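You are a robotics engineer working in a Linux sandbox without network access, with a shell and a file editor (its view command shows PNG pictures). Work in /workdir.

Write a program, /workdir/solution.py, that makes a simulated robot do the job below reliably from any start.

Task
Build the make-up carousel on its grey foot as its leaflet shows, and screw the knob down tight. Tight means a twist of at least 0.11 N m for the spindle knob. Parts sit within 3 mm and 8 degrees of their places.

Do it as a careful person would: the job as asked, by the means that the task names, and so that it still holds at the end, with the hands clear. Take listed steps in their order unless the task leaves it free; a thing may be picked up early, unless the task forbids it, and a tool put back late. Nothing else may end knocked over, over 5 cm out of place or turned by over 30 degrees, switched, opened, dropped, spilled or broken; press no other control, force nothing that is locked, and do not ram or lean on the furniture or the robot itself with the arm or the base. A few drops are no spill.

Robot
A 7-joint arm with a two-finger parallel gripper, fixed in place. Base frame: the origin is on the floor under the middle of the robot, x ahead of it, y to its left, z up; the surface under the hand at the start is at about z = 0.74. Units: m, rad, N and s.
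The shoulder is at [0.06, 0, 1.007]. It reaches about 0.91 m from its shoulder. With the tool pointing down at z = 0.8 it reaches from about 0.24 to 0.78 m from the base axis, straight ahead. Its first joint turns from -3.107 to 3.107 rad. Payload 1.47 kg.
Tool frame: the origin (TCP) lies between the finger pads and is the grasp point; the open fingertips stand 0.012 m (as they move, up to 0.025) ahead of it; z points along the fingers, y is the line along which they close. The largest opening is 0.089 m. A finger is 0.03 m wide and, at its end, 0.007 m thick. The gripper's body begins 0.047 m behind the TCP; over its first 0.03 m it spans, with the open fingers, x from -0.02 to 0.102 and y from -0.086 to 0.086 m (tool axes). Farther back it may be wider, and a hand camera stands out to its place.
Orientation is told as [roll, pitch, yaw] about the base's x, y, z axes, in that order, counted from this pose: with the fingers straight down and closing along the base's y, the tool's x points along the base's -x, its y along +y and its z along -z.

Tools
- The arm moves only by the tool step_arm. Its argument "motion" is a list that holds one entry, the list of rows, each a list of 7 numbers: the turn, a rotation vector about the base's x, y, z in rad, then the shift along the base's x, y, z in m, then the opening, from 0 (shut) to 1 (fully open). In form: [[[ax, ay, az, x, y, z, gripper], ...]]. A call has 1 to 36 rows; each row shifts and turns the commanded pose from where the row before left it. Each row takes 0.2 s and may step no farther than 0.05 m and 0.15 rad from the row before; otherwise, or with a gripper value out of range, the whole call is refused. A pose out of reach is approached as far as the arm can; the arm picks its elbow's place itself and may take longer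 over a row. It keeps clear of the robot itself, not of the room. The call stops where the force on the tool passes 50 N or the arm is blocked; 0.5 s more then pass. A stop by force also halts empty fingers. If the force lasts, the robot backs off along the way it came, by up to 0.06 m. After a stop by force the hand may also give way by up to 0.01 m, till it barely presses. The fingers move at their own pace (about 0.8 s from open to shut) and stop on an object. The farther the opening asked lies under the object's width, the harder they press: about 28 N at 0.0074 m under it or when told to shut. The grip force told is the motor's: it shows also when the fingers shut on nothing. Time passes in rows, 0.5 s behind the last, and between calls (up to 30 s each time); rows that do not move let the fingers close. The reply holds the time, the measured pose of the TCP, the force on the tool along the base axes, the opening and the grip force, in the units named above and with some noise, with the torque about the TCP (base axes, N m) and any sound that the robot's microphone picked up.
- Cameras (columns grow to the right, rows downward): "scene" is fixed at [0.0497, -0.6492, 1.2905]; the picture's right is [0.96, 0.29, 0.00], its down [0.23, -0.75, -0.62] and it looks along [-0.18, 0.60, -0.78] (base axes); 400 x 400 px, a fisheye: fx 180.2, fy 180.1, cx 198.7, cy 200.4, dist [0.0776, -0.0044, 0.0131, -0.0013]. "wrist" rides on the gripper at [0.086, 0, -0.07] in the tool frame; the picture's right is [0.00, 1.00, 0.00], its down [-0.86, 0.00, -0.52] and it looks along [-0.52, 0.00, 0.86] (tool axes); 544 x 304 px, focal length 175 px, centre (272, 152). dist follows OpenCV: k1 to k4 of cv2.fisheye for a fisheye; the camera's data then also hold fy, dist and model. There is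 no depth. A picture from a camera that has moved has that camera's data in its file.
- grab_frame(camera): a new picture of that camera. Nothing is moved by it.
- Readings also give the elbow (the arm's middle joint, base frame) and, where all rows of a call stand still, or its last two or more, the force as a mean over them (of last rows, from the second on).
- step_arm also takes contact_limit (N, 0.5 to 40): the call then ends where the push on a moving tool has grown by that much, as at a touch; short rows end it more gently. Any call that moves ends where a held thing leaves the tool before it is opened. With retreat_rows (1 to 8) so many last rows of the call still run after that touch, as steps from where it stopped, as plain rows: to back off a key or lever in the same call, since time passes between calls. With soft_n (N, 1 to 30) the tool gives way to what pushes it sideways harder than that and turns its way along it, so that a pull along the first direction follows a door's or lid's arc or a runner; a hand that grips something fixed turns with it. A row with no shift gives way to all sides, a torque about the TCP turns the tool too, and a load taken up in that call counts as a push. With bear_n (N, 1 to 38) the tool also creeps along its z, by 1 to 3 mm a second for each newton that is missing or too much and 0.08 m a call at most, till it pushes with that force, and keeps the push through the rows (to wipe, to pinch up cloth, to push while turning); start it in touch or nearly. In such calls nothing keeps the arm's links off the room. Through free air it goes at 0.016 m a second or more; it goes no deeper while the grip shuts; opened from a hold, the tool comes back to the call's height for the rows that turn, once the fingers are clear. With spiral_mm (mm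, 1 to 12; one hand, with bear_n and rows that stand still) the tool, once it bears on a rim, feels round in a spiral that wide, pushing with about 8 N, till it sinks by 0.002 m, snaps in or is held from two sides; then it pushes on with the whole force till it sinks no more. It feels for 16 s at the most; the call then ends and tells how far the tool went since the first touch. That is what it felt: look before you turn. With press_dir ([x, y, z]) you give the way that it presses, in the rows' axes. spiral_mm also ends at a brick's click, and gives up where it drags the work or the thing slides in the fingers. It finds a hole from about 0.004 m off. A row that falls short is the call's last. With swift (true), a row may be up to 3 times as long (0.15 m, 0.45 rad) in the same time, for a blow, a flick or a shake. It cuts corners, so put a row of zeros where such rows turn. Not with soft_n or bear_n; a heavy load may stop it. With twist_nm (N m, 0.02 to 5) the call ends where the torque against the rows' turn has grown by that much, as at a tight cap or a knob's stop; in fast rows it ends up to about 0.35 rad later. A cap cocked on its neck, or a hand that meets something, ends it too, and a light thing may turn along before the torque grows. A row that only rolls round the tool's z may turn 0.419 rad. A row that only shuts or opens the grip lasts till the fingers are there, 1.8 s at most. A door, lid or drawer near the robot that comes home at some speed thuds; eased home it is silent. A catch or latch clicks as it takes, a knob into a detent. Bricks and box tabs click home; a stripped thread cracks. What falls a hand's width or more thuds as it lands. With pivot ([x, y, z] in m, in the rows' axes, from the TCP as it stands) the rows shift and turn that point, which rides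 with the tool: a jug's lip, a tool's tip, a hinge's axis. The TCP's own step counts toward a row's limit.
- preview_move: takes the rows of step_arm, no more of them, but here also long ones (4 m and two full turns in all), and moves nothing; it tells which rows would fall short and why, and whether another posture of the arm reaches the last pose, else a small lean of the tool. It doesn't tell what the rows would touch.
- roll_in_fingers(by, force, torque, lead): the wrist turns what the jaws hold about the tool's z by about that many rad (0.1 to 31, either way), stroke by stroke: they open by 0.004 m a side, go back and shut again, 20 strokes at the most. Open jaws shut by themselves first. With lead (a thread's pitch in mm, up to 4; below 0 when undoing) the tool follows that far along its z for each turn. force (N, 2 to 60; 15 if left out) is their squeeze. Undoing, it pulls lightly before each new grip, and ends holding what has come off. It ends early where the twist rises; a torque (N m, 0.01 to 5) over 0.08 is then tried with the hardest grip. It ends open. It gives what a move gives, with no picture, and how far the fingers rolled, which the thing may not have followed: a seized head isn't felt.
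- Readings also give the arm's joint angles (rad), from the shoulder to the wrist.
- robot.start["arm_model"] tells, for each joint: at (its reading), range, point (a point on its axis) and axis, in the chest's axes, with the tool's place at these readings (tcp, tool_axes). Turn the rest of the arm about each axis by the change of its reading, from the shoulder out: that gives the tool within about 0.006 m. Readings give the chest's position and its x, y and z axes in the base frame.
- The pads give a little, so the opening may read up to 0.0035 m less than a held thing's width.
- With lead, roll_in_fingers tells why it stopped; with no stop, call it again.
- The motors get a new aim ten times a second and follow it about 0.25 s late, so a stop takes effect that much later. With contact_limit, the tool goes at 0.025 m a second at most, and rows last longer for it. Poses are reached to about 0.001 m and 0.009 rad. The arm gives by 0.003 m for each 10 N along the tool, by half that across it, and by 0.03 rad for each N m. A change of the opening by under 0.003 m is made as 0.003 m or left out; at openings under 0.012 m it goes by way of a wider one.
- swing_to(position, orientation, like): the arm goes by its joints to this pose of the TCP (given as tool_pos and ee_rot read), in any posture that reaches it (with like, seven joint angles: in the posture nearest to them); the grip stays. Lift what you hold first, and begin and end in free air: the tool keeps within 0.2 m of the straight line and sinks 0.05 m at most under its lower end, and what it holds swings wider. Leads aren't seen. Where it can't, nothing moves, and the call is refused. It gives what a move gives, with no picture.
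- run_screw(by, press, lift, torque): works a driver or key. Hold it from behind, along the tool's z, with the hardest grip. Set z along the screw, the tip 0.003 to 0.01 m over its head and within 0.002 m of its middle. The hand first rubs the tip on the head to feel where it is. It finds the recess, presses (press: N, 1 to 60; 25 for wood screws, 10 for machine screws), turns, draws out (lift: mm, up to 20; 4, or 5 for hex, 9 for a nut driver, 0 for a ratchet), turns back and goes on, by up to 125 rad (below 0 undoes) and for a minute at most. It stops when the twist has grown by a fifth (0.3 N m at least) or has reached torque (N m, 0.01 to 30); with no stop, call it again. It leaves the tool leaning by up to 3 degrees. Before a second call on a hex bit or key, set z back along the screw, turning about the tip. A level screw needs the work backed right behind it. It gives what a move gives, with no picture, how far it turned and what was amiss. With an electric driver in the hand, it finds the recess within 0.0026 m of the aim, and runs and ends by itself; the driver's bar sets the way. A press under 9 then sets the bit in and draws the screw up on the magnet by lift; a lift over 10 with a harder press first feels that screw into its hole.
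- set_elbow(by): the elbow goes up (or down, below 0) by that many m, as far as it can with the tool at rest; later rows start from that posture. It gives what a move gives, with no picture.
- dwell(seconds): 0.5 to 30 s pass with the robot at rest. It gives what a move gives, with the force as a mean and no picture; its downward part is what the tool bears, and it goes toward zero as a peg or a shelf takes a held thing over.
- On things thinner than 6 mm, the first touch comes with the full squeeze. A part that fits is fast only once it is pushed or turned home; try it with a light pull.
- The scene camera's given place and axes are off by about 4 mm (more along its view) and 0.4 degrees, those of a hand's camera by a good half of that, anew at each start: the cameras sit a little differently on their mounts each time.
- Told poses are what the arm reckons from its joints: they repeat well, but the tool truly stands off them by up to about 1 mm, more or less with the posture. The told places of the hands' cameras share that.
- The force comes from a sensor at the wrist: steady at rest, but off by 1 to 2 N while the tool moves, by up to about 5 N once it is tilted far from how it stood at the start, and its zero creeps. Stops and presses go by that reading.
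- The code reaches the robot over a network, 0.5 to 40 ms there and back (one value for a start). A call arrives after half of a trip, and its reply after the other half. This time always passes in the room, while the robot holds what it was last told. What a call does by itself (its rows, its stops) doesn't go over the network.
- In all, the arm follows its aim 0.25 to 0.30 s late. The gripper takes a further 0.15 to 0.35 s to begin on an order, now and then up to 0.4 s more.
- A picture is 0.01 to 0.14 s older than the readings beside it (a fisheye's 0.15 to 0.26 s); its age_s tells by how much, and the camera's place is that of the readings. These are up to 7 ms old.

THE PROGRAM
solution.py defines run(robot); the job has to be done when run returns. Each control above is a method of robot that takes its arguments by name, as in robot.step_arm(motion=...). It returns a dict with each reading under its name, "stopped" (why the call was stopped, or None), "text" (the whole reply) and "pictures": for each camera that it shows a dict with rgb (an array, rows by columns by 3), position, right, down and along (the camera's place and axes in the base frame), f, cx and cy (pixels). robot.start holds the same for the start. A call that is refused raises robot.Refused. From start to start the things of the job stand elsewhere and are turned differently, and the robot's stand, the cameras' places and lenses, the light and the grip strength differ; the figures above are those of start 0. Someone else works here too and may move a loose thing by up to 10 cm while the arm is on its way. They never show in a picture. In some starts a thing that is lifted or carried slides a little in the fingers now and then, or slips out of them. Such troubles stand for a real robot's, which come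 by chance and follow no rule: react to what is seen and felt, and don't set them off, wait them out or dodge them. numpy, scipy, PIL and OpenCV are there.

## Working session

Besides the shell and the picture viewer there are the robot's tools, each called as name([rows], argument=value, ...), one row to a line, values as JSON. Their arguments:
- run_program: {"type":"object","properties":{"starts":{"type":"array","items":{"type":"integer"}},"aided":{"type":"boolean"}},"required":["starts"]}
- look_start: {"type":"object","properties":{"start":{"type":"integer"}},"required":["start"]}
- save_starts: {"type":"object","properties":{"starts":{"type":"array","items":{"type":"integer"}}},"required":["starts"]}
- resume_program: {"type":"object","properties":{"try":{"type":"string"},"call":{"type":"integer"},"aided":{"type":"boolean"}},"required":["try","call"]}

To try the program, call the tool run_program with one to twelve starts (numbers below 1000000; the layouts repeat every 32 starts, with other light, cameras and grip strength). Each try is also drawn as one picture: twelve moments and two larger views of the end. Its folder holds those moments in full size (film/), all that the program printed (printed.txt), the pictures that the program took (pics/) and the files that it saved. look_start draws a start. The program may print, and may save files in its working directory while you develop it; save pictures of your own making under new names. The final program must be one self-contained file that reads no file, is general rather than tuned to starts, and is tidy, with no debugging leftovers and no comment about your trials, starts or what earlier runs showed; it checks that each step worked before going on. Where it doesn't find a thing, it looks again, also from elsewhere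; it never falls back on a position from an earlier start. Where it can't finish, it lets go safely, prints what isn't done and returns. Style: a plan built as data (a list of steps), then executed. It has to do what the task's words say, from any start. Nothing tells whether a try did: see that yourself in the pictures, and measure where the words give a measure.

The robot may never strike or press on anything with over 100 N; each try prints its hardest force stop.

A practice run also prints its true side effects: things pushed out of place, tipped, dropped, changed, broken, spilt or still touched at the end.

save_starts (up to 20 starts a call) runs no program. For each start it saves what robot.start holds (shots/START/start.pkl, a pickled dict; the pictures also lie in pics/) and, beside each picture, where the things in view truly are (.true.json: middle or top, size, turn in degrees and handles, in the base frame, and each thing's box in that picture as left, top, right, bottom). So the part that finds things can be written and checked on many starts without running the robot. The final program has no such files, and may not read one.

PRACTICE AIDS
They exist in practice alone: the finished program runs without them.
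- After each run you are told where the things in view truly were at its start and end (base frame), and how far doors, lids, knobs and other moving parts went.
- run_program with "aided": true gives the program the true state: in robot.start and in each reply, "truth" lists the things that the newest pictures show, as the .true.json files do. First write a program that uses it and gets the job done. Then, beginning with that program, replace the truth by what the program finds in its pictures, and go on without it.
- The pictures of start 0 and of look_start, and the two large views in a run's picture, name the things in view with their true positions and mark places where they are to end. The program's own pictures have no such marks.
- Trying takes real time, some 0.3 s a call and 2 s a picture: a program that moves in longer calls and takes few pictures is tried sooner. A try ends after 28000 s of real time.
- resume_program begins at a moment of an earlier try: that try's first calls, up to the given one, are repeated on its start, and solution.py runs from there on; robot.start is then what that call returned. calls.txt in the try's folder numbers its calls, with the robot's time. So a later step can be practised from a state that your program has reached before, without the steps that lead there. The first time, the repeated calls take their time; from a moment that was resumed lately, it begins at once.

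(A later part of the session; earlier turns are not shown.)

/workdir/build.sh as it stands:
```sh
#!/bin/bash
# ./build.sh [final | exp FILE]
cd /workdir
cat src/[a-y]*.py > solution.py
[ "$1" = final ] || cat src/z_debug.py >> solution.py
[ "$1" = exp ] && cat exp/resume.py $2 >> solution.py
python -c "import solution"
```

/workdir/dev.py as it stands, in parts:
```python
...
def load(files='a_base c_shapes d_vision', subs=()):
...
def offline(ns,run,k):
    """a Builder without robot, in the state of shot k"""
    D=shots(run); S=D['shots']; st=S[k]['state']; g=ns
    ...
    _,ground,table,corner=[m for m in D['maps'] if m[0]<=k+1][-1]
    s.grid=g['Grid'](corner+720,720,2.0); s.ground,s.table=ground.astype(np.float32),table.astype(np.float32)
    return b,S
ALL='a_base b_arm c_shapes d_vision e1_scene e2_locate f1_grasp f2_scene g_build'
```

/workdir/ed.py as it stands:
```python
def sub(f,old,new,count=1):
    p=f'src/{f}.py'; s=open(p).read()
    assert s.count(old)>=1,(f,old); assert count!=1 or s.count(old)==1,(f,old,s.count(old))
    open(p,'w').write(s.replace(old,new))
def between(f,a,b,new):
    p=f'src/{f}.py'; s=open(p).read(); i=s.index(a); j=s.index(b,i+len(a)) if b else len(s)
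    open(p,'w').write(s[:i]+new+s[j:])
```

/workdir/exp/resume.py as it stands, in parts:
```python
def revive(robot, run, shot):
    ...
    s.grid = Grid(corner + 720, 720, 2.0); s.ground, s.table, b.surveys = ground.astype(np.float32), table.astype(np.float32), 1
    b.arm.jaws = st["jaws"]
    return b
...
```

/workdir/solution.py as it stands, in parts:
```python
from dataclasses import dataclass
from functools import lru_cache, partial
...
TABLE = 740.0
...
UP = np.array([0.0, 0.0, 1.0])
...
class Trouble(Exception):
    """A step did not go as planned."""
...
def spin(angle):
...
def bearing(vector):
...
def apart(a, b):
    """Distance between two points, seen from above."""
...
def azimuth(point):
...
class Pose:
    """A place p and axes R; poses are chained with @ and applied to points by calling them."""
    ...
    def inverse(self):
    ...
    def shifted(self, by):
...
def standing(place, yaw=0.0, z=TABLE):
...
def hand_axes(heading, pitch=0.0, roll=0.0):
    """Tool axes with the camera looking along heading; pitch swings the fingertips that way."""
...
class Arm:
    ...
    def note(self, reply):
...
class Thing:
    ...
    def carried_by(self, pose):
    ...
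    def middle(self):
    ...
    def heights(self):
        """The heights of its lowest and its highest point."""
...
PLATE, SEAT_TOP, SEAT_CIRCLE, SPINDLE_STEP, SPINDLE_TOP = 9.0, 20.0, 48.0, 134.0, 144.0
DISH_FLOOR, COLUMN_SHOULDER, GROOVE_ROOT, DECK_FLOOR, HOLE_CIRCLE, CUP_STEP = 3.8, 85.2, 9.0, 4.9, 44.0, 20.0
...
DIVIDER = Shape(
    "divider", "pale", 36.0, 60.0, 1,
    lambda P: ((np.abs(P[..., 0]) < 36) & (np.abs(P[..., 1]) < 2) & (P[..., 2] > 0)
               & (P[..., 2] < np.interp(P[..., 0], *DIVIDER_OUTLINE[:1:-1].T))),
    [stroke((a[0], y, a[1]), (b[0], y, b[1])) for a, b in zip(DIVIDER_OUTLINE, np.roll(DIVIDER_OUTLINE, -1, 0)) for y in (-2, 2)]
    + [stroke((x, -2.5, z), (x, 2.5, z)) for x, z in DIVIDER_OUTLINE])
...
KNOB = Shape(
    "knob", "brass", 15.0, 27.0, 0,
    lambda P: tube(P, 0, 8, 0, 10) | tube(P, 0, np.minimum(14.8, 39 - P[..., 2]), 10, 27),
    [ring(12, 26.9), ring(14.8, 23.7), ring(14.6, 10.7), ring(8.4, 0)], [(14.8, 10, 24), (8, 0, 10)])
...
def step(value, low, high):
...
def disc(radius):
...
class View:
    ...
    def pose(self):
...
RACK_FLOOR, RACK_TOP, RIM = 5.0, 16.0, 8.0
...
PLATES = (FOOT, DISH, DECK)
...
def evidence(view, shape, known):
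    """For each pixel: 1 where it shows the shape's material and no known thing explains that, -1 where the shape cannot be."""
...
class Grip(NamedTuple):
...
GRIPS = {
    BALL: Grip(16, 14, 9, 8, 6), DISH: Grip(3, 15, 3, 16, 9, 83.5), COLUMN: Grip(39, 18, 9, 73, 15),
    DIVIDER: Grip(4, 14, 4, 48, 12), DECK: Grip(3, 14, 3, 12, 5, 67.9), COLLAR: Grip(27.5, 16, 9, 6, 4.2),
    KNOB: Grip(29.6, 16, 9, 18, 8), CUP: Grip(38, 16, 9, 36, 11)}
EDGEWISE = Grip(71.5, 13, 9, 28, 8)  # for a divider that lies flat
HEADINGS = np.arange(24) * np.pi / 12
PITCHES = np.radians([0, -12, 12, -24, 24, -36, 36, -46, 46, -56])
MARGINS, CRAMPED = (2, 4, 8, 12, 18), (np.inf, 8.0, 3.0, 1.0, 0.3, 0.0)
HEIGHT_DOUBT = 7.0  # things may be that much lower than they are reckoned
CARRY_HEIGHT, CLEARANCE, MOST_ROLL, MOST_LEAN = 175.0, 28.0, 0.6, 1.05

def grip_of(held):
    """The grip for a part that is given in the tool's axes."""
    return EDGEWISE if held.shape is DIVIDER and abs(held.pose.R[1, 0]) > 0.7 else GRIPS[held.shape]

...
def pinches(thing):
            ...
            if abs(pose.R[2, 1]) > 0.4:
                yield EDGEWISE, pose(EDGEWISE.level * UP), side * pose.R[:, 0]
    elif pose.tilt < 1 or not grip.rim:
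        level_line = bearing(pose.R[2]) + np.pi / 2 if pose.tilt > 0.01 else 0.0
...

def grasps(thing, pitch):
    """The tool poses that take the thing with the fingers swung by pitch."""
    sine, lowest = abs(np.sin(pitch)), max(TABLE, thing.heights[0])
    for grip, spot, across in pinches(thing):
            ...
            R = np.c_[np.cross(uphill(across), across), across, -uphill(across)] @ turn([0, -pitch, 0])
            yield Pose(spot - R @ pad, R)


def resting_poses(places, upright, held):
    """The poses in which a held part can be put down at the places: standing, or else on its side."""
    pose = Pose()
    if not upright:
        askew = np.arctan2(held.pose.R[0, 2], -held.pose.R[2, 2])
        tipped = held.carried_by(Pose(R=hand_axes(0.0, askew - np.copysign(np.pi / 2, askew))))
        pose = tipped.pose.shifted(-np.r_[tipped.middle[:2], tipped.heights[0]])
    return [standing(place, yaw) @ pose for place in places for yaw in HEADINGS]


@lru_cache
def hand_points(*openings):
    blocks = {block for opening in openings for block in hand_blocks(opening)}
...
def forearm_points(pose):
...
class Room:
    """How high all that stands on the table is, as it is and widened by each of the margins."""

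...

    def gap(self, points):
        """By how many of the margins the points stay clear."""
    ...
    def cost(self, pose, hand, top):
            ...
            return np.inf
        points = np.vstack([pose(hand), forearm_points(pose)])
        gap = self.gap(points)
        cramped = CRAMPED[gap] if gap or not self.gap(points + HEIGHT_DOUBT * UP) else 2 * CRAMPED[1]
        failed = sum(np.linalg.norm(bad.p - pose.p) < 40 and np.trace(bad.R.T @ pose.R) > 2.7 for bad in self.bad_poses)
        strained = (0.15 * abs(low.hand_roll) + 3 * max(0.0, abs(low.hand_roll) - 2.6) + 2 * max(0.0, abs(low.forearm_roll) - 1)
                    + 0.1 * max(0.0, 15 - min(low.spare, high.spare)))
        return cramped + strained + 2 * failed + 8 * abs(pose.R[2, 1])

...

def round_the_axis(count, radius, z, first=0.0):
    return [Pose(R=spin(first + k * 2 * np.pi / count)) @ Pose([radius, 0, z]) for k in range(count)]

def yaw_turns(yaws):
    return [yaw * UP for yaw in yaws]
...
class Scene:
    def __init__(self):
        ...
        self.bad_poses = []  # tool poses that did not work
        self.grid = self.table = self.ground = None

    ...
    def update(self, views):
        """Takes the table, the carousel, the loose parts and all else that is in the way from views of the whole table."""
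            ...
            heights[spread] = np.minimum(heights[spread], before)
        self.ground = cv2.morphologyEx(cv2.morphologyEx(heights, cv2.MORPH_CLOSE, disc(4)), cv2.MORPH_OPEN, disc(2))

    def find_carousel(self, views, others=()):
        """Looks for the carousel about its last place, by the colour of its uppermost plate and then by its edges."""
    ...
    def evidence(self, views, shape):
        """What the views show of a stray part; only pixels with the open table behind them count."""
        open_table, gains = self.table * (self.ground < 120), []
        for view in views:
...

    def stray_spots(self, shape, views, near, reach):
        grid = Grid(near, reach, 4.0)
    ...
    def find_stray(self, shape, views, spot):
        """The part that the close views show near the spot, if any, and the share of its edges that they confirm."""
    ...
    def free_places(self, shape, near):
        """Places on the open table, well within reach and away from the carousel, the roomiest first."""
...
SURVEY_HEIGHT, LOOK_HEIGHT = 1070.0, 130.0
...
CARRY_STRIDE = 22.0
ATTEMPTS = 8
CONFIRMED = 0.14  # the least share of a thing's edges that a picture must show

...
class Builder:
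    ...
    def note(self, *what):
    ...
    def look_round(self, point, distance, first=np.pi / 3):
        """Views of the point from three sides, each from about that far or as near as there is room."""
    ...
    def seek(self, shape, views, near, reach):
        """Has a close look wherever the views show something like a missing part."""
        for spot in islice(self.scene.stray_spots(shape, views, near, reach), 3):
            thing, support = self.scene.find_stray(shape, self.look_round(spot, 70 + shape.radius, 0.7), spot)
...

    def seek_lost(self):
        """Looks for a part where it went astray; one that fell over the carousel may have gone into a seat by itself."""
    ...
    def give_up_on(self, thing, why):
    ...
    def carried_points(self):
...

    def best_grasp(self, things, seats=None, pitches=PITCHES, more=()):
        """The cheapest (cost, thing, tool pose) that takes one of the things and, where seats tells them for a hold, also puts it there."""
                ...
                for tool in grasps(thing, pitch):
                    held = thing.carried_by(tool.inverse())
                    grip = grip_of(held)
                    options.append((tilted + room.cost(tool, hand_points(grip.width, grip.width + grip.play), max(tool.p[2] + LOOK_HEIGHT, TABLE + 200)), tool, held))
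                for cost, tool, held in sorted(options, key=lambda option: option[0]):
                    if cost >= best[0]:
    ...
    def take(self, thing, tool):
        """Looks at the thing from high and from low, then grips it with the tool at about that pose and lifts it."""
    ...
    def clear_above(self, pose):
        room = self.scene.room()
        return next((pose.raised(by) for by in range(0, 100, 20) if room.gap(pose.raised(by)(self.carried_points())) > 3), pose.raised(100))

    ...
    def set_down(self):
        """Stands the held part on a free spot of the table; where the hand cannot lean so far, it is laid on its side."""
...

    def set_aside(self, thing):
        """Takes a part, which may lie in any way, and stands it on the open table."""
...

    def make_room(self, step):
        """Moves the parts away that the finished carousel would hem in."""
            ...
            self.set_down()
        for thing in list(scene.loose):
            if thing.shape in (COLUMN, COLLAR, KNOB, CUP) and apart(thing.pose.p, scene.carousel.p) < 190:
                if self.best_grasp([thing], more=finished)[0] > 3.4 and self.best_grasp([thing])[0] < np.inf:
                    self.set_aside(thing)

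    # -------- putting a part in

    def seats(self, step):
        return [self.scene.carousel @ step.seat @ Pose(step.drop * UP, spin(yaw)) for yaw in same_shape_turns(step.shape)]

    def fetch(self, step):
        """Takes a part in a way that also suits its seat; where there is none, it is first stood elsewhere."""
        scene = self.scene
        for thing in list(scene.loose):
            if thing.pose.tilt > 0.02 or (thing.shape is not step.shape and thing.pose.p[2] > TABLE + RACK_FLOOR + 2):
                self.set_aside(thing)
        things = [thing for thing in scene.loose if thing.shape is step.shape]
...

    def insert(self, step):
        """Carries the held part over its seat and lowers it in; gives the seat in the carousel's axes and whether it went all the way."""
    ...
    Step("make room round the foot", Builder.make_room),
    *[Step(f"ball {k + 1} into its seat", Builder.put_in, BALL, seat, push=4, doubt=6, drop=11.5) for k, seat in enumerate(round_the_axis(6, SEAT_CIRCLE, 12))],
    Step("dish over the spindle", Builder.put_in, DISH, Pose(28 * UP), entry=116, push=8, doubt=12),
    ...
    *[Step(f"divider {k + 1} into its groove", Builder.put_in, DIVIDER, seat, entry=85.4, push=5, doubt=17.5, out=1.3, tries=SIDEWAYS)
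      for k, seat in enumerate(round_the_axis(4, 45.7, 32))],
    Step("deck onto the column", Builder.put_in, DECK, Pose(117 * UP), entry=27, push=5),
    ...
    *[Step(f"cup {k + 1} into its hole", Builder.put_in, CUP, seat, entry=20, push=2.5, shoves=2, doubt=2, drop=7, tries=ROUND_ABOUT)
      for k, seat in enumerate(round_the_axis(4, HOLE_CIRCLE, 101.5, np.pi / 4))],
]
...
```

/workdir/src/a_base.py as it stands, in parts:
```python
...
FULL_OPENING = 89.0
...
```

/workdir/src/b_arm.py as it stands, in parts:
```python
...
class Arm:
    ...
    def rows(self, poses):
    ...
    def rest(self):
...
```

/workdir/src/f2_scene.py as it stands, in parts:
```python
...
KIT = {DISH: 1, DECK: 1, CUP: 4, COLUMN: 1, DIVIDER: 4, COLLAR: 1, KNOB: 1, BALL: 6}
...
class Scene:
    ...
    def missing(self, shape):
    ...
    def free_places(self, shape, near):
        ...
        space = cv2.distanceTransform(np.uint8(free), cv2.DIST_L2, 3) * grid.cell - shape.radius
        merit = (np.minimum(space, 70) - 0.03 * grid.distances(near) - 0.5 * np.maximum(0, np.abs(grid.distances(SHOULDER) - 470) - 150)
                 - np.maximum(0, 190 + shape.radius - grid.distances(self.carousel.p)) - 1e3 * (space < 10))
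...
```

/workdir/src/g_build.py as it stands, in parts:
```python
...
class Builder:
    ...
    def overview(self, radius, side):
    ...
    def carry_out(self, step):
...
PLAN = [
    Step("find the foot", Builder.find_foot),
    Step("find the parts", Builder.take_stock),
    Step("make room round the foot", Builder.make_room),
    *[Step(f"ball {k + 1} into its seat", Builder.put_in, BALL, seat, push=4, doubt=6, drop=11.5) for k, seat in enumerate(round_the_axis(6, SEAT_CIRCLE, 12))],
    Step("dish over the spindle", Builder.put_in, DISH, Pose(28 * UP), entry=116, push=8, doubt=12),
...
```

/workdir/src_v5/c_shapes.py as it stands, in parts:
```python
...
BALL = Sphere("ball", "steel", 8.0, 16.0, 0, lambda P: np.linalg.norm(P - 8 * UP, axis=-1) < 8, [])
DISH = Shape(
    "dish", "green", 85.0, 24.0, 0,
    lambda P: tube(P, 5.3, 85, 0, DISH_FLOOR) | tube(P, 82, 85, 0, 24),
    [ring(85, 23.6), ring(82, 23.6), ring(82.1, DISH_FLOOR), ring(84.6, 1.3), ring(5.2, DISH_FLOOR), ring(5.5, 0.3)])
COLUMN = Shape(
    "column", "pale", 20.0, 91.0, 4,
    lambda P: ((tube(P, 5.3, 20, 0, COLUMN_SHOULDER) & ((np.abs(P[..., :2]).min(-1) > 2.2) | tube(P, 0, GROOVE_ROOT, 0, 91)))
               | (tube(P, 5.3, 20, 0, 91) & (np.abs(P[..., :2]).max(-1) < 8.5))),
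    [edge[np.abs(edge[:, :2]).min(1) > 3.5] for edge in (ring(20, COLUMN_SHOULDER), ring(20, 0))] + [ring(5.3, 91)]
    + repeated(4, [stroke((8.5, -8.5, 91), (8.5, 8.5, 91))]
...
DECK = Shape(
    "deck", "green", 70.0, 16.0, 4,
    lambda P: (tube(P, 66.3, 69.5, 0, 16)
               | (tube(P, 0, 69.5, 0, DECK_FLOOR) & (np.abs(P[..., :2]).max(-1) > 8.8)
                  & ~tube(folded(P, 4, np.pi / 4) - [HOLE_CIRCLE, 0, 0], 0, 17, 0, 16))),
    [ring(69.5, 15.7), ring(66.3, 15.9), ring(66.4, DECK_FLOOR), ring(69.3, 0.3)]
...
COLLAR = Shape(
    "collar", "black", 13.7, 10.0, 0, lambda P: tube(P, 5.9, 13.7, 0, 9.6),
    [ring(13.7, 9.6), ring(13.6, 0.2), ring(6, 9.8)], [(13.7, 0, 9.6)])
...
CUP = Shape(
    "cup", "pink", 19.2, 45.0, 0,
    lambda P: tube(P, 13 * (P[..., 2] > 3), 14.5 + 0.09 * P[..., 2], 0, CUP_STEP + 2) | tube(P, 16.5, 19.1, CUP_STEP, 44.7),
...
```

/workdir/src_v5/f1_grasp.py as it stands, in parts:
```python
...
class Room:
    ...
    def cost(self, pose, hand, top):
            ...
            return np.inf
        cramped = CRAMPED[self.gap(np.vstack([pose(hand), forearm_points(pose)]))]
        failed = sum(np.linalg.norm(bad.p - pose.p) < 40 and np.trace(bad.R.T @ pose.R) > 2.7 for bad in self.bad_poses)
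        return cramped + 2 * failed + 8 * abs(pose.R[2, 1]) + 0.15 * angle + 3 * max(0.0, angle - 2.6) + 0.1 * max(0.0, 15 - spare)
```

View /workdir/v/a.png

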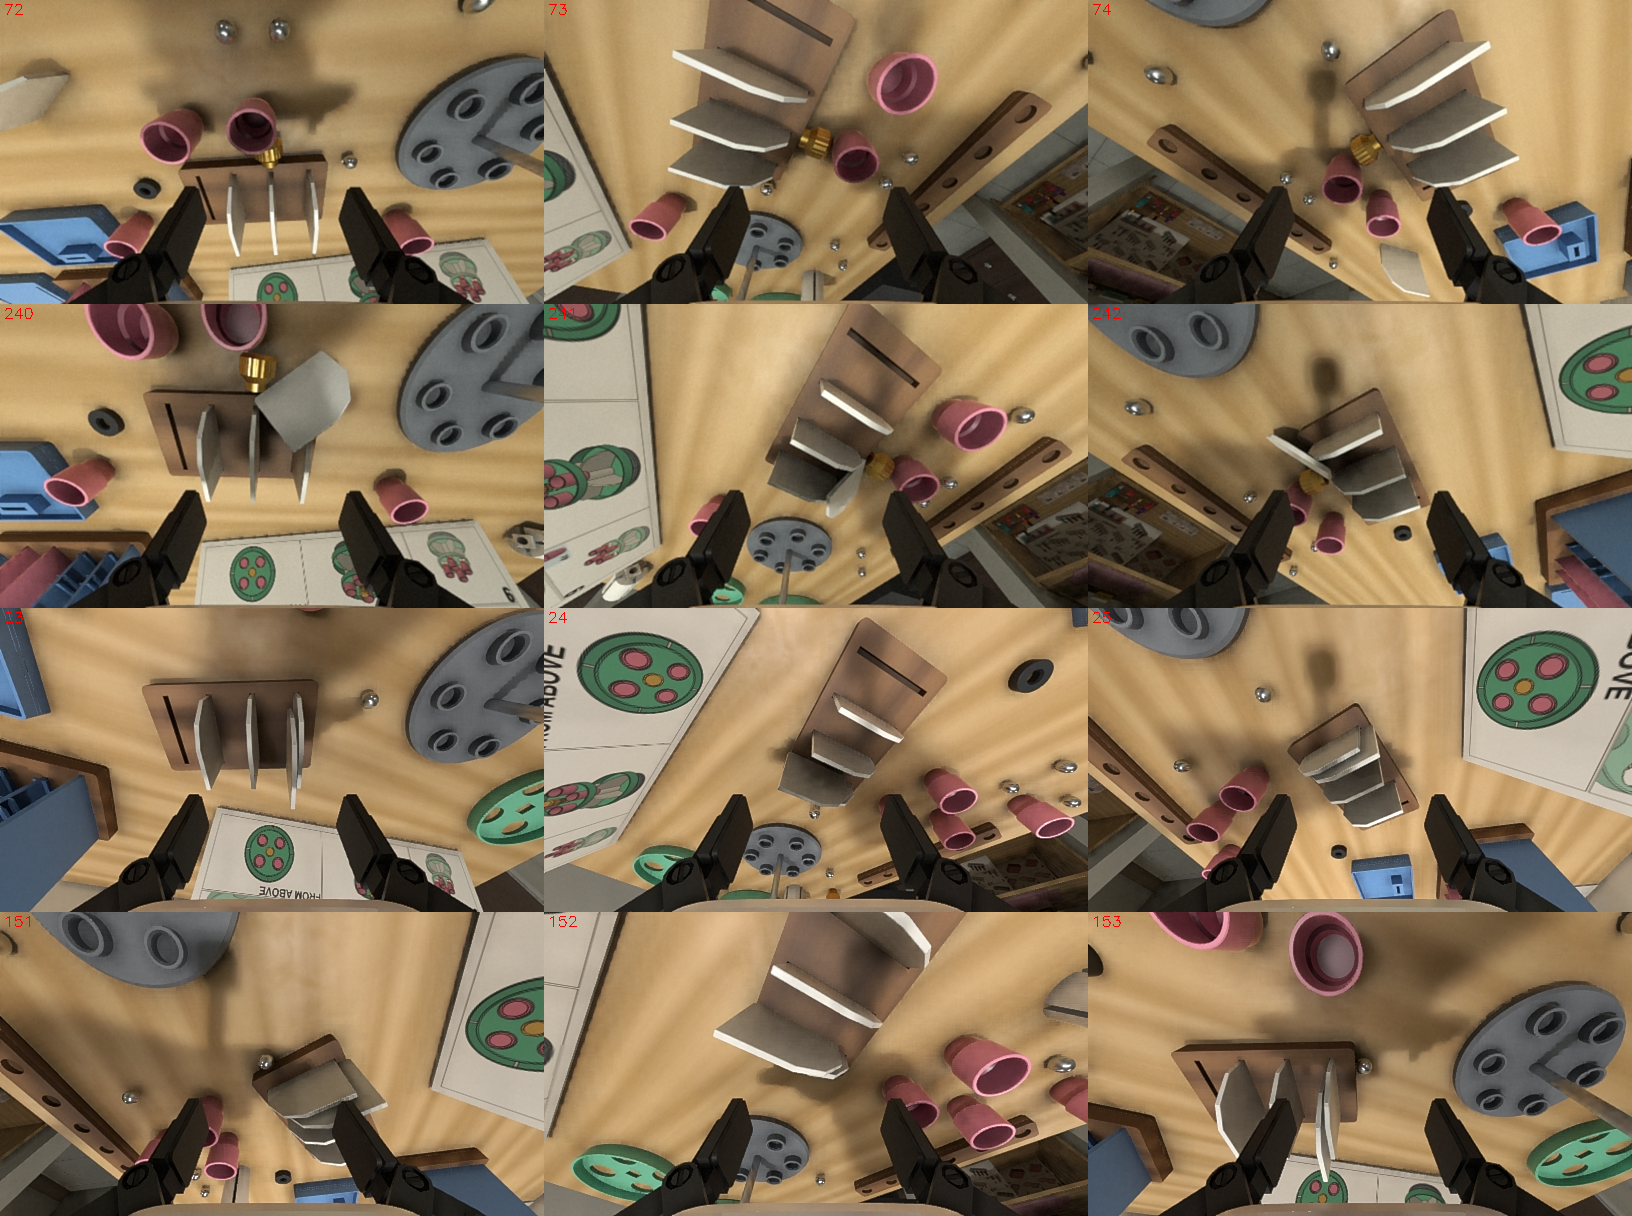

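```bash
cd /workdir && cat > e3.py <<'E'
from ed import *
between('f1_grasp','EDGEWISE = Grip','HEADINGS =','''LENGTHWISE, CROSSWISE = Grip(71.5, 13, 9, 28, 8), Grip(59.7, 14, 9, 30, 8)  # for a divider that lies flat
''')
between('f1_grasp','MARGINS, CRAMPED =','CARRY_HEIGHT, CLEARANCE','''MARGINS, CRAMPED = (-6, -2, 2, 4, 8, 12, 18), (np.inf, 24.0, 15.0, 8.0, 3.0, 1.0, 0.3, 0.0)
''')
sub('f1_grasp','    return EDGEWISE if held.shape is DIVIDER and abs(held.pose.R[1, 0]) > 0.7 else GRIPS[held.shape]','    return (LENGTHWISE, GRIPS[DIVIDER], CROSSWISE)[np.abs(held.pose.R[1]).argmax()] if held.shape is DIVIDER else GRIPS[held.shape]')
sub('f1_grasp','''                yield EDGEWISE, pose(EDGEWISE.level * UP), side * pose.R[:, 0]
''','''                yield LENGTHWISE, pose(LENGTHWISE.level * UP), side * pose.R[:, 0]
                yield CROSSWISE, pose([-8, 0, CROSSWISE.level]), side * pose.R[:, 2]
''')
between('f1_grasp','def grasps(thing, pitch):','    sine, lowest','''def grasps(thing, pitch, slide=0.0):
    """The tool poses that take the thing with the fingers swung by pitch and slid sideways along their pads."""
''')
sub('f1_grasp','''            yield Pose(spot - R @ pad, R)
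''','''            yield Pose(spot - R @ pad + slide * (2.2 if grip is GRIPS[DIVIDER] else 1) * R[:, 0], R)
''')
between('f1_grasp','def resting_poses','@lru_cache','''def resting_poses(places, upright, held):
    """The poses in which a held part can be put down at the places: standing, or else lying with its top toward the arm."""
    if upright:
        return [standing(place, yaw) for place in places for yaw in HEADINGS]
    axis = held.pose.R[:, 0 if grip_of(held) is CROSSWISE else 2]
    askew = np.arctan2(axis[0], -axis[2])
    tipped = held.carried_by(Pose(R=hand_axes(0.0, np.copysign(np.pi / 2, askew) - askew)))
    lying = Pose(R=spin(np.pi - bearing(tipped.pose.R[:, 2]))) @ tipped.pose.shifted(-np.r_[tipped.middle[:2], tipped.heights[0]])
    return [standing(place, azimuth(place) + yaw) @ lying for place in places for yaw in 0.2 * np.arange(-3, 4)]


''')
between('f1_grasp','    """How high all that stands','    def gap(','''    """How high all that stands on the table is, widened by each of the margins; below zero, what is only roughly known shrinks."""

    def __init__(self, grid, ground, things, bad_poses):
        self.grid, self.bad_poses, known = grid, bad_poses, np.zeros_like(ground)
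        for thing in things:
            points = thing.points
            np.maximum.at(known, grid.cells(points), points[:, 2] + 1 - TABLE)
        self.widened = [cv2.dilate(np.maximum(ground, known), disc(round(margin / grid.cell))) if margin > 0
                        else np.maximum(cv2.erode(ground, disc(round(-margin / grid.cell))) + margin, known) for margin in MARGINS]

''')
between('f1_grasp','        points = np.vstack([pose(hand)','        failed =','''        cramped = CRAMPED[self.gap(np.vstack([pose(hand), forearm_points(pose)]))]
''')
sub('f1_grasp','+ 2 * failed','+ 5 * failed')
sub('f1_grasp','PITCHES = np.radians([0, -12, 12, -24, 24, -36, 36, -46, 46, -56])','''STRAIGHT = [(0.0, slide) for slide in (0, -9, 9)]  # ways to take a part: the pitch and the slide
STYLES = STRAIGHT + [(pitch, 0) for pitch in np.radians([-12, 12, -24, 24, -36, 36, -46, 46, -56])]''')
sub('g_build','room.gap(pose.raised(by)(self.carried_points())) > 3','room.gap(pose.raised(by)(self.carried_points())) >= len(MARGINS) - 1')
between('g_build','    def best_grasp(','                    held = thing.carried_by(tool.inverse())','''    def best_grasp(self, things, seats=None, styles=STYLES, more=()):
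        """The cheapest (cost, thing, tool pose) that takes one of the things and, where seats tells them for a hold, also puts it there."""
        best, whole_room = (np.inf, None, None), self.scene.room()
        for thing in things:
            room, far = self.scene.room(thing, more), 0.1 * apart(thing.middle, self.scene.carousel.p) * (thing.shape is DIVIDER and len(things) > 1)
            for pitch, slide in styles:
                unusual, known, options = far + 4 * abs(pitch) * (thing.pose.tilt < 0.3) + 0.5 * (pitch != 0) + 0.3 * abs(slide), {}, []
                if unusual >= best[0]:
                    continue
                for tool in grasps(thing, pitch, slide):
''')
sub('g_build','''                    options.append((tilted + room.cost(tool, hand_points(grip.width, grip.width + grip.play), max(tool.p[2] + LOOK_HEIGHT, TABLE + 200)), tool, held))
''','''                    hand, top = hand_points(grip.width, grip.width + grip.play), max(tool.p[2] + LOOK_HEIGHT, TABLE + 200)
                    options.append((unusual + room.cost(tool, hand, top), tool, held))
''')
between('g_build','    def set_aside(self, thing):','    def make_room','''    def way_aside(self, thing):
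        """The cost and the tool pose of a grasp that lets the part be stood on the open table, or at least be laid there."""
        places = list(islice(self.scene.free_places(thing.shape, thing.pose.p), 2))
        cost, _, tool = self.best_grasp([thing], partial(resting_poses, places, True))
        if cost > AWKWARD and thing.pose.tilt > 0.3:
            other_cost, _, other_tool = self.best_grasp([thing], partial(resting_poses, places, False))
            if other_cost + 3 < cost:
                return other_cost, other_tool
        return cost, tool

    def set_aside(self, thing):
        """Takes a part, which may lie in any way, to the open table; where it is hemmed in, a neighbour goes first."""
        cost, tool = self.way_aside(thing)
        if cost > AWKWARD + 5:
            for other in sorted(self.scene.loose, key=lambda other: apart(other.middle, thing.middle)):
                if other is not thing and other.shape not in PLATES and apart(other.middle, thing.middle) < 55 + thing.shape.radius:
                    other_cost, other_tool = self.way_aside(other)
                    if other_cost < cost - 3:
                        self.take(other, other_tool)
                        self.set_down()
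                        self.give_up_on(thing, "may have shifted")
        self.take(thing, tool)
        return self.set_down()

''')
sub('g_build','ATTEMPTS = 8\n','ATTEMPTS = 12\nAWKWARD = 9.0  # a grasp that costs more is taken only for want of a better one\n')
between('g_build','        for thing in list(scene.loose):\n            if thing.pose.tilt > 0.02','    def insert(','''        for thing in list(scene.loose):
            askew, raised = thing.pose.tilt > 0.02, thing.pose.p[2] > TABLE + RACK_FLOOR + 2
            if (askew or raised) and apart(thing.middle, scene.carousel.p) < 115 + thing.shape.radius:
                self.set_aside(thing)
        things = [thing for thing in scene.loose if thing.shape is step.shape]
        if not things:
            raise Trouble(f"no {step.shape.name} is to be seen")
        styles, seats = STRAIGHT[:1] if step.shape is KNOB else STYLES, self.seats(step)
        upright = [thing for thing in things if thing.pose.tilt <= 0.02]
        _, thing, tool = self.best_grasp(upright, lambda held: seats, styles)
        if tool is None:
            thing = self.set_aside(self.best_grasp(upright)[1] or self.best_grasp(things)[1] or things[0])
            tool = self.best_grasp([thing], lambda held: seats, styles)[2]
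        self.take(thing, tool)

''')
between('g_build','        for spot in islice(self.scene.stray_spots','    def seek_lost','''        best = (None, 0.3)
        for spot in islice(self.scene.stray_spots(shape, views, near, reach), 3):
            with suppress(Trouble):
                found = self.scene.find_stray(shape, self.look_round(spot, 70 + shape.radius, 0.7), spot)
                self.note("stray", *found, spot)
                best = max(best, found, key=lambda option: option[1])
            if best[1] > 0.42:
                break
        if best[0]:
            self.scene.loose.append(best[0])

''')
sub('a_base','from dataclasses','from contextlib import suppress\nfrom dataclasses')
sub('g_build','''      for k, seat in enumerate(round_the_axis(4, 45.7, 32))],''','''      for k, seat in enumerate(round_the_axis(2, 45.7, 32, 0.0, -np.pi / 2) + round_the_axis(2, 45.7, 32, np.pi / 2, np.pi / 2))],''')
between('f2_scene','def round_the_axis','def yaw_turns','''def round_the_axis(radius, z, degrees):
    return [Pose(R=spin(angle)) @ Pose([radius, 0, z]) for angle in np.radians(degrees)]


''')
sub('g_build','round_the_axis(2, 45.7, 32, 0.0, -np.pi / 2) + round_the_axis(2, 45.7, 32, np.pi / 2, np.pi / 2)','round_the_axis(45.7, 32, (0, 270, 90, 180))')
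sub('g_build','round_the_axis(6, SEAT_CIRCLE, 12)','round_the_axis(SEAT_CIRCLE, 12, range(0, 360, 60))')
sub('g_build','round_the_axis(4, HOLE_CIRCLE, 101.5, np.pi / 4)','round_the_axis(HOLE_CIRCLE, 101.5, range(45, 360, 90))')
# fixtures
sub('f2_scene','self.grid = self.table = self.ground = None','self.grid = self.table = self.ground = self.fixtures = None  # ground and fixtures: the heights of all else, now and at first')
sub('f2_scene',"cv2.MORPH_OPEN, disc(2))\n","cv2.MORPH_OPEN, disc(2))\n        self.fixtures = self.ground if self.fixtures is None else np.minimum(self.fixtures, self.ground)\n")
between('f2_scene','        open_table, gains =','    def stray_spots','''        gains = []
        for view in views:
            rays = view.rays(np.indices(view.clear.shape)[::-1].reshape(2, -1).T)
            cells = {z: self.grid.cells(view.pose.p + rays * (TABLE + z - view.pose.p[2]) / np.minimum(rays[:, 2:], -0.05)) for z in (0, 30, 60, 100)}
            open_table = self.table[cells[0]] * np.all([self.fixtures[cells[z]] < z + 30 for z in cells], 0)
            gains.append(evidence(view, shape, self.things()) * open_table.reshape(view.clear.shape))
        return gains

''')
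E
python e3.py && sed -i 's/s.ground,s.table=ground.astype(np.float32),table.astype(np.float32)/s.ground,s.table=ground.astype(np.float32),table.astype(np.float32); s.fixtures=np.min([m[1] for m in D["maps"] if m[0]<=k+1],0).astype(np.float32)/' dev.py && sed -i 's/    b.arm.jaws = st\["jaws"\]/    b.arm.jaws = st["jaws"]; s.fixtures = np.min([m[1] for m in D["maps"] if m[0] <= shot + 1], 0).astype(np.float32)/' exp/resume.py && ./build.sh && grep -n "PITCHES\|EDGEWISE\|HEIGHT_DOUBT" solution.py; cat > t35.py <<'E'
import dev,numpy as np,cv2,sys,time
ns=dev.load(dev.ALL); globals().update({k:v for k,v in ns.items() if not k.startswith('__')})
np.set_printoptions(suppress=True,precision=2,linewidth=200)
run=sys.argv[1]
for k in map(int,sys.argv[2:]):
    b,S=dev.offline(ns,run,k); s=b.scene; t=s.loose[-1]; t0=time.time()
    cost,tool=b.way_aside(t)
    if tool is None: print(k,t.shape.name,'none',time.time()-t0); continue
    held=t.carried_by(tool.inverse()); g=grip_of(held)
    print(k,t.shape.name,t.middle,'tilt %.0f cost %.1f'%(np.degrees(t.pose.tilt),cost),'w',g.width,'lean %.0f'%np.degrees(np.arccos(-tool.R[2,2])),'gap',s.room(t).gap(tool(hand_points(g.width,g.width+g.play))),'mid',held.middle,'t %.1f'%(time.time()-t0))
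E
python t35.py 040_start5 103 141 161 252 354; python t35.py 040_start6 163 344 364
```

```text
103 knob none 0.6099152565002441
141 column [306.72 -85.25 759.88] tilt 90 cost 3.5 w 39 lean 0 gap 6 mid [27.5   0.    8.95] t 0.8
161 column [664.81  51.15 760.11] tilt 90 cost 3.2 w 39 lean 24 gap 7 mid [25.16  0.   25.35] t 0.7
252 divider none 0.4108152389526367
354 cup [ 331.27 -339.36  759.31] tilt 90 cost 6.4 w 38 lean 19 gap 5 mid [13.22  0.   18.76] t 0.8
163 ball [593.72 244.37 748.  ] tilt 0 cost 26.8 w 16 lean 0 gap 1 mid [ 9.    0.   18.99] t 0.7
344 cup [491.48 217.6  759.09] tilt 90 cost 4.3 w 38 lean 12 gap 7 mid [13.21  0.   13.24] t 0.8
364 cup [245.69 259.52 759.24] tilt 90 cost 3.2 w 38 lean 0 gap 7 mid [13.5  -0.   13.02] t 0.8
```

```bash
cd /workdir && sed -i 's/np.abs(grid.distances(SHOULDER) - 470) - 150/np.abs(grid.distances(SHOULDER) - 540) - 100/' src/f2_scene.py && cat > exp/drop4.py <<'E'
def _run(robot):
    b = Builder(robot); s, arm = b.scene, b.arm
    rng = np.random.default_rng(int(1e4 * abs(robot.start["tool_pos"][1] + robot.start["tool_pos"][0])) + SEED)
    follow, left = arm.follow, [None]
    def dropping(poses, **options):
        if left[0] is None or not b.held or options or np.linalg.norm(poses[-1].p - arm.aim.p) < 1: return follow(poses, **options)
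        n, left[0] = left[0], left[0] - len(poses)
        if left[0] > 0: return follow(poses)
        left[0] = None; poses = (poses + poses[-1:] * 3)[:n + 3]; rows = arm.rows(poses)
        for row in rows[0][n:]: row[-1] = min(1, (grip_of(b.held).width + 12) / FULL_OPENING)
        robot.step_arm(motion=rows); arm.aim = poses[-1]; arm.rest(); arm.aim = arm.pose
        b.note("STEP", "  dropped at", arm.pose.p.round(), "from axis", round(apart(arm.pose.p, s.carousel.p)))
        arm.reply["stopped"] = "forced drop"
        return False
    arm.follow = dropping
    for step in PLAN:
        b.note("STEP", step.title)
        left[0] = int(rng.uniform(3, 30)) if step.action is Builder.put_in and rng.random() < CHANCE[step.shape] else None
        if not b.carry_out(step):
            b.note("STEP", "  FAILED"); print("not done:", step.title)
            if step.shape not in (BALL, DIVIDER, CUP, COLLAR): break
            KIT[step.shape] -= s.missing(step.shape); s.lost = None
    b.overview(380, azimuth(s.carousel.p))
SEED = 0
ATTEMPTS = 6
CHANCE = {BALL: 0.3, DISH: 0.4, COLUMN: 0.6, DIVIDER: 0.7, DECK: 0.4, COLLAR: 0.6, KNOB: 0.6, CUP: 0.5}
E
./build.sh exp exp/drop4.py; cat > dl.sh <<'E'
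#!/bin/bash
for f in runs/$1*/log.txt; do echo "== $f"; grep -E "STEP |stray|set down|TROUBLE|touched|Error| SEATED|^cpu" $f | grep -v "forced drop" | sed -e 's/ r\[[^]]*\]//' -e 's/^\[[0-9]* \(#[0-9]*\) c[0-9]*\]/\1/' -e 's/ || .*//' -e '/set down/s/ | err.*//' -e 's/\(\.[0-9]\)[0-9]\([] ]\)/\1\2/g' -e 's/  */ /g' -e 's/\(stray .*\] [01]\.[0-9]*\) \[[^]]*\]/\1/' | awk '{ if ($2=="STEP" && $3!="dropped" && $3!="FAILED") {p=$0} else { if (p) print p; p=""; print } }' | cut -c1-${2:-120}; done
E
sed -i "s/ -e 's\/\\\\(\\\\.\[0-9\]\\\\)\[0-9\]\\\\(\[\] \]\\\\)\/\\\\1\\\\2\/g'//" dl.sh; cat dl.sh | tail -1 | cut -c1-420
```

```text
for f in runs/$1*/log.txt; do echo "== $f"; grep -E "STEP |stray|set down|TROUBLE|touched|Error| SEATED|^cpu" $f | grep -v "forced drop" | sed -e 's/ r\[[^]]*\]//' -e 's/^\[[0-9]* \(#[0-9]*\) c[0-9]*\]/\1/' -e 's/ || .*//' -e '/set down/s/ | err.*//' -e 's/  */ /g' -e 's/\(stray .*\] [01]\.[0-9]*\) \[[^]]*\]/\1/' | awk '{ if ($2=="STEP" && $3!="dropped" && $3!="FAILED") {p=$0} else { if (p) print p; p=""; print } }' 
```

run_program(starts=[22,9,1,6], aided=true)

```text
start 22: the program ran to its end; ended at 1417 s after 921 calls; force stops 0; side effects: none; picture: runs/041_start22/film.png
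truly, at the start (base frame, m): carousel foot middle [0.219, 0.489, 0.812], turned -1.0 degrees; turntable dish middle [0.018, 0.377, 0.752], turned -86.0 degrees; grooved column middle [0.286, 0.621, 0.785], turned 11.0 degrees; dish divider middle [0.381, 0.569, 0.775], turned -90.0 degrees; dish divider middle [0.421, 0.569, 0.775], turned -90.0 degrees; dish divider middle [0.461, 0.569, 0.775], turned -90.0 degrees; dish divider middle [0.501, 0.569, 0.775], turned -90.0 degrees; cup deck middle [0.042, 0.576, 0.748], turned -2.0 degrees; brush cup middle [0.576, 0.433, 0.762], turned 143.0 degrees; brush cup middle [0.625, 0.539, 0.762], turned 102.0 degrees; brush cup middle [0.421, 0.467, 0.762], turned 91.0 degrees; brush cup middle [0.492, 0.472, 0.762], turned -152.0 degrees; bearing ball middle [0.578, 0.269, 0.748], turned -13.0 degrees; bearing ball middle [0.53, 0.289, 0.748], turned 54.0 degrees; bearing ball middle [0.502, 0.363, 0.756], turned 169.0 degrees; bearing ball middle [0.343, 0.475, 0.748], turned 62.0 degrees
truly, at the end (base frame, m): carousel foot middle [0.219, 0.489, 0.812], turned -1.0 degrees; turntable dish middle [0.218, 0.49, 0.78], turned -99.0 degrees; grooved column middle [0.472, 0.398, 0.76], turned 92.0 degrees; dish divider middle [0.381, 0.569, 0.775], turned -90.0 degrees; dish divider middle [0.421, 0.569, 0.775], turned -90.0 degrees; dish divider middle [0.461, 0.569, 0.775], turned -90.0 degrees; dish divider middle [0.501, 0.569, 0.775], turned -90.0 degrees; cup deck middle [0.042, 0.576, 0.748], turned -2.0 degrees; brush cup middle [0.576, 0.433, 0.762], turned 143.0 degrees; brush cup middle [0.639, 0.544, 0.762], turned 118.0 degrees; brush cup middle [0.398, 0.467, 0.762], turned 63.0 degrees; brush cup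 middle [0.591, 0.53, 0.762], turned -76.0 degrees; spindle collar middle [-0.05, 0.493, 0.745], turned -86.0 degrees; spindle knob middle [0.331, 0.3, 0.753], turned 69.0 degrees; ball block middle [0.436, 0.359, 0.746], turned 3.0 degrees
not done: column over the spindle

start 9: the program ran to its end; ended at 2797 s after 1783 calls; force stops 0; side effects: cs knob is still touched; picture: runs/041_start9/film.png
truly, at the start (base frame, m): carousel foot middle [0.23, 0.514, 0.812], turned 46.0 degrees; turntable dish middle [0.024, 0.379, 0.752], turned -3.0 degrees; grooved column middle [0.594, 0.443, 0.785], turned 145.0 degrees; dish divider middle [0.424, 0.578, 0.775], turned -88.0 degrees; dish divider middle [0.464, 0.58, 0.775], turned -88.0 degrees; dish divider middle [0.504, 0.581, 0.775], turned -88.0 degrees; dish divider middle [0.544, 0.583, 0.775], turned -88.0 degrees; cup deck middle [0.033, 0.559, 0.748], turned -1.0 degrees; brush cup middle [0.234, 0.314, 0.762], turned -17.0 degrees; brush cup middle [0.37, 0.44, 0.762], turned 19.0 degrees; brush cup middle [0.515, 0.396, 0.762], turned 111.0 degrees; brush cup middle [0.375, 0.368, 0.762], turned 152.0 degrees; bearing ball middle [0.497, 0.266, 0.748], turned -159.0 degrees; bearing ball middle [0.596, 0.382, 0.748], turned -45.0 degrees; bearing ball middle [0.288, 0.389, 0.748], turned -4.0 degrees; bearing ball middle [0.402, 0.494, 0.748], turned -9.0 degrees
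truly, at the end (base frame, m): carousel foot middle [0.23, 0.514, 0.812], turned 46.0 degrees; turntable dish middle [0.231, 0.514, 0.78], turned -153.0 degrees; grooved column middle [0.23, 0.514, 0.817], turned 124.0 degrees; dish divider middle [0.014, 0.384, 0.742], turned 41.0 degrees; dish divider middle [0.193, 0.488, 0.802], turned -145.0 degrees; cup deck middle [0.23, 0.514, 0.865], turned 34.0 degrees; brush cup middle [0.234, 0.314, 0.762], turned -17.0 degrees; brush cup middle [0.37, 0.44, 0.762], turned 19.0 degrees; brush cup middle [0.515, 0.396, 0.762], turned 111.0 degrees; brush cup middle [0.375, 0.368, 0.762], turned 152.0 degrees; spindle collar middle [0.231, 0.514, 0.868], turned 72.0 degrees; spindle knob middle [0.18, 0.368, 1.051], turned 3.0 degrees; ball block middle [0.42, 0.31, 0.746], turned 0.0 degrees
not done: divider 4 into its groove
solution.py:1550: RuntimeWarning: invalid value encountered in arccos
  known[key] = self.seat_cost(whole_room, held, seats(held))[0] + 2 * np.arccos(min(1, -held.pose.R[2, 2])) * (thing.pose.tilt >= 0.3)
not done: knob onto the spindle

start 1: the program ran to its end; ended at 3964 s after 2323 calls; force stops 0; side effects: none; picture: runs/041_start1/film.png
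truly, at the start (base frame, m): carousel foot middle [0.476, -0.125, 0.812], turned 177.0 degrees; turntable dish middle [0.329, 0.084, 0.752], turned -96.0 degrees; grooved column middle [0.332, -0.39, 0.785], turned 163.0 degrees; dish divider middle [0.515, -0.285, 0.775], turned -180.0 degrees; dish divider middle [0.515, -0.325, 0.775], turned -180.0 degrees; dish divider middle [0.515, -0.365, 0.775], turned -180.0 degrees; dish divider middle [0.515, -0.405, 0.775], turned -180.0 degrees; cup deck middle [0.538, 0.072, 0.748], turned -89.0 degrees; brush cup middle [0.325, -0.071, 0.762], turned 3.0 degrees; brush cup middle [0.342, -0.301, 0.762], turned -125.0 degrees; brush cup middle [0.42, -0.324, 0.762], turned 84.0 degrees; brush cup middle [0.285, -0.575, 0.762], turned 122.0 degrees; bearing ball middle [0.212, -0.342, 0.748], turned -31.0 degrees; bearing ball middle [0.313, -0.117, 0.748], turned 133.0 degrees; bearing ball middle [0.362, -0.134, 0.748], turned -63.0 degrees; bearing ball middle [0.423, -0.227, 0.748], turned -90.0 degrees
truly, at the end (base frame, m): carousel foot middle [0.557, -0.134, 0.812], turned 178.0 degrees; turntable dish middle [0.556, -0.134, 0.78], turned -131.0 degrees; grooved column middle [0.557, -0.134, 0.817], turned 118.0 degrees; dish divider middle [0.537, -0.244, 0.752], turned -180.0 degrees; dish divider middle [0.517, -0.158, 0.802], turned -149.0 degrees; dish divider middle [0.597, -0.112, 0.802], turned 30.0 degrees; cup deck middle [0.557, -0.134, 0.865], turned -64.0 degrees; brush cup middle [0.571, -0.093, 0.864], turned -94.0 degrees; brush cup middle [0.516, -0.12, 0.864], turned -82.0 degrees; brush cup middle [0.45, -0.16, 0.758], turned 116.0 degrees; brush cup middle [0.599, -0.149, 0.864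], turned -49.0 degrees; spindle collar middle [0.556, -0.134, 0.868], turned 176.0 degrees; spindle knob middle [0.557, -0.134, 0.888], turned -87.0 degrees; carousel leaflet middle [0.744, -0.122, 0.873], turned -96.0 degrees; divider block middle [0.515, -0.345, 0.748], turned -90.0 degrees; ball block middle [0.259, -0.32, 0.746], turned -89.0 degrees
not done: divider 3 into its groove
not done: cup 3 into its hole

start 6: the program ran to its end; ended at 4073 s after 2428 calls; force stops 0; side effects: none; picture: runs/041_start6/film.png
truly, at the start (base frame, m): carousel foot middle [0.448, 0.311, 0.812], turned -34.0 degrees; turntable dish middle [0.205, 0.387, 0.752], turned -51.0 degrees; grooved column middle [0.3, 0.288, 0.785], turned 43.0 degrees; dish divider middle [0.628, 0.253, 0.775], turned -114.0 degrees; dish divider middle [0.664, 0.236, 0.775], turned -114.0 degrees; dish divider middle [0.701, 0.22, 0.775], turned -114.0 degrees; dish divider middle [0.737, 0.204, 0.775], turned -114.0 degrees; cup deck middle [0.374, 0.512, 0.748], turned 128.0 degrees; brush cup middle [0.553, 0.072, 0.762], turned 6.0 degrees; brush cup middle [0.586, -0.03, 0.762], turned -54.0 degrees; brush cup middle [0.574, 0.154, 0.762], turned -40.0 degrees; brush cup middle [0.62, 0.107, 0.762], turned 43.0 degrees; bearing ball middle [0.55, 0.259, 0.748], turned -145.0 degrees; bearing ball middle [0.652, -0.036, 0.748], turned 19.0 degrees; bearing ball middle [0.617, 0.01, 0.748], turned 173.0 degrees; bearing ball middle [0.387, 0.22, 0.748], turned 43.0 degrees
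truly, at the end (base frame, m): carousel foot middle [0.449, 0.311, 0.812], turned -34.0 degrees; turntable dish middle [0.449, 0.311, 0.78], turned 28.0 degrees; grooved column middle [0.448, 0.311, 0.817], turned -12.0 degrees; dish divider middle [0.694, -0.082, 0.742], turned 83.0 degrees; dish divider middle [0.5, 0.307, 0.774], turned -79.0 degrees; dish divider middle [0.493, 0.301, 0.806], turned -12.0 degrees; cup deck middle [0.448, 0.31, 0.865], turned 77.0 degrees; brush cup middle [0.411, 0.287, 0.864], turned -117.0 degrees; brush cup middle [0.424, 0.348, 0.864], turned 69.0 degrees; brush cup middle [0.486, 0.334, 0.864], turned 31.0 degrees; brush cup middle [0.471, 0.273, 0.864], turned 15.0 degrees; spindle knob middle [0.449, 0.311, 0.888], turned 49.0 degrees; ball block middle [0.445, 0.064, 0.746], turned -45.0 degrees
truly, parts that move: light switch rocker turns from -7 (shut) to 7 (open) degrees: 7 at the start, 7 to 7 on the way, 7 at the end
not done: divider 2 into its groove
not done: divider 3 into its groove
not done: divider 4 into its groove
not done: collar over the spindle
```

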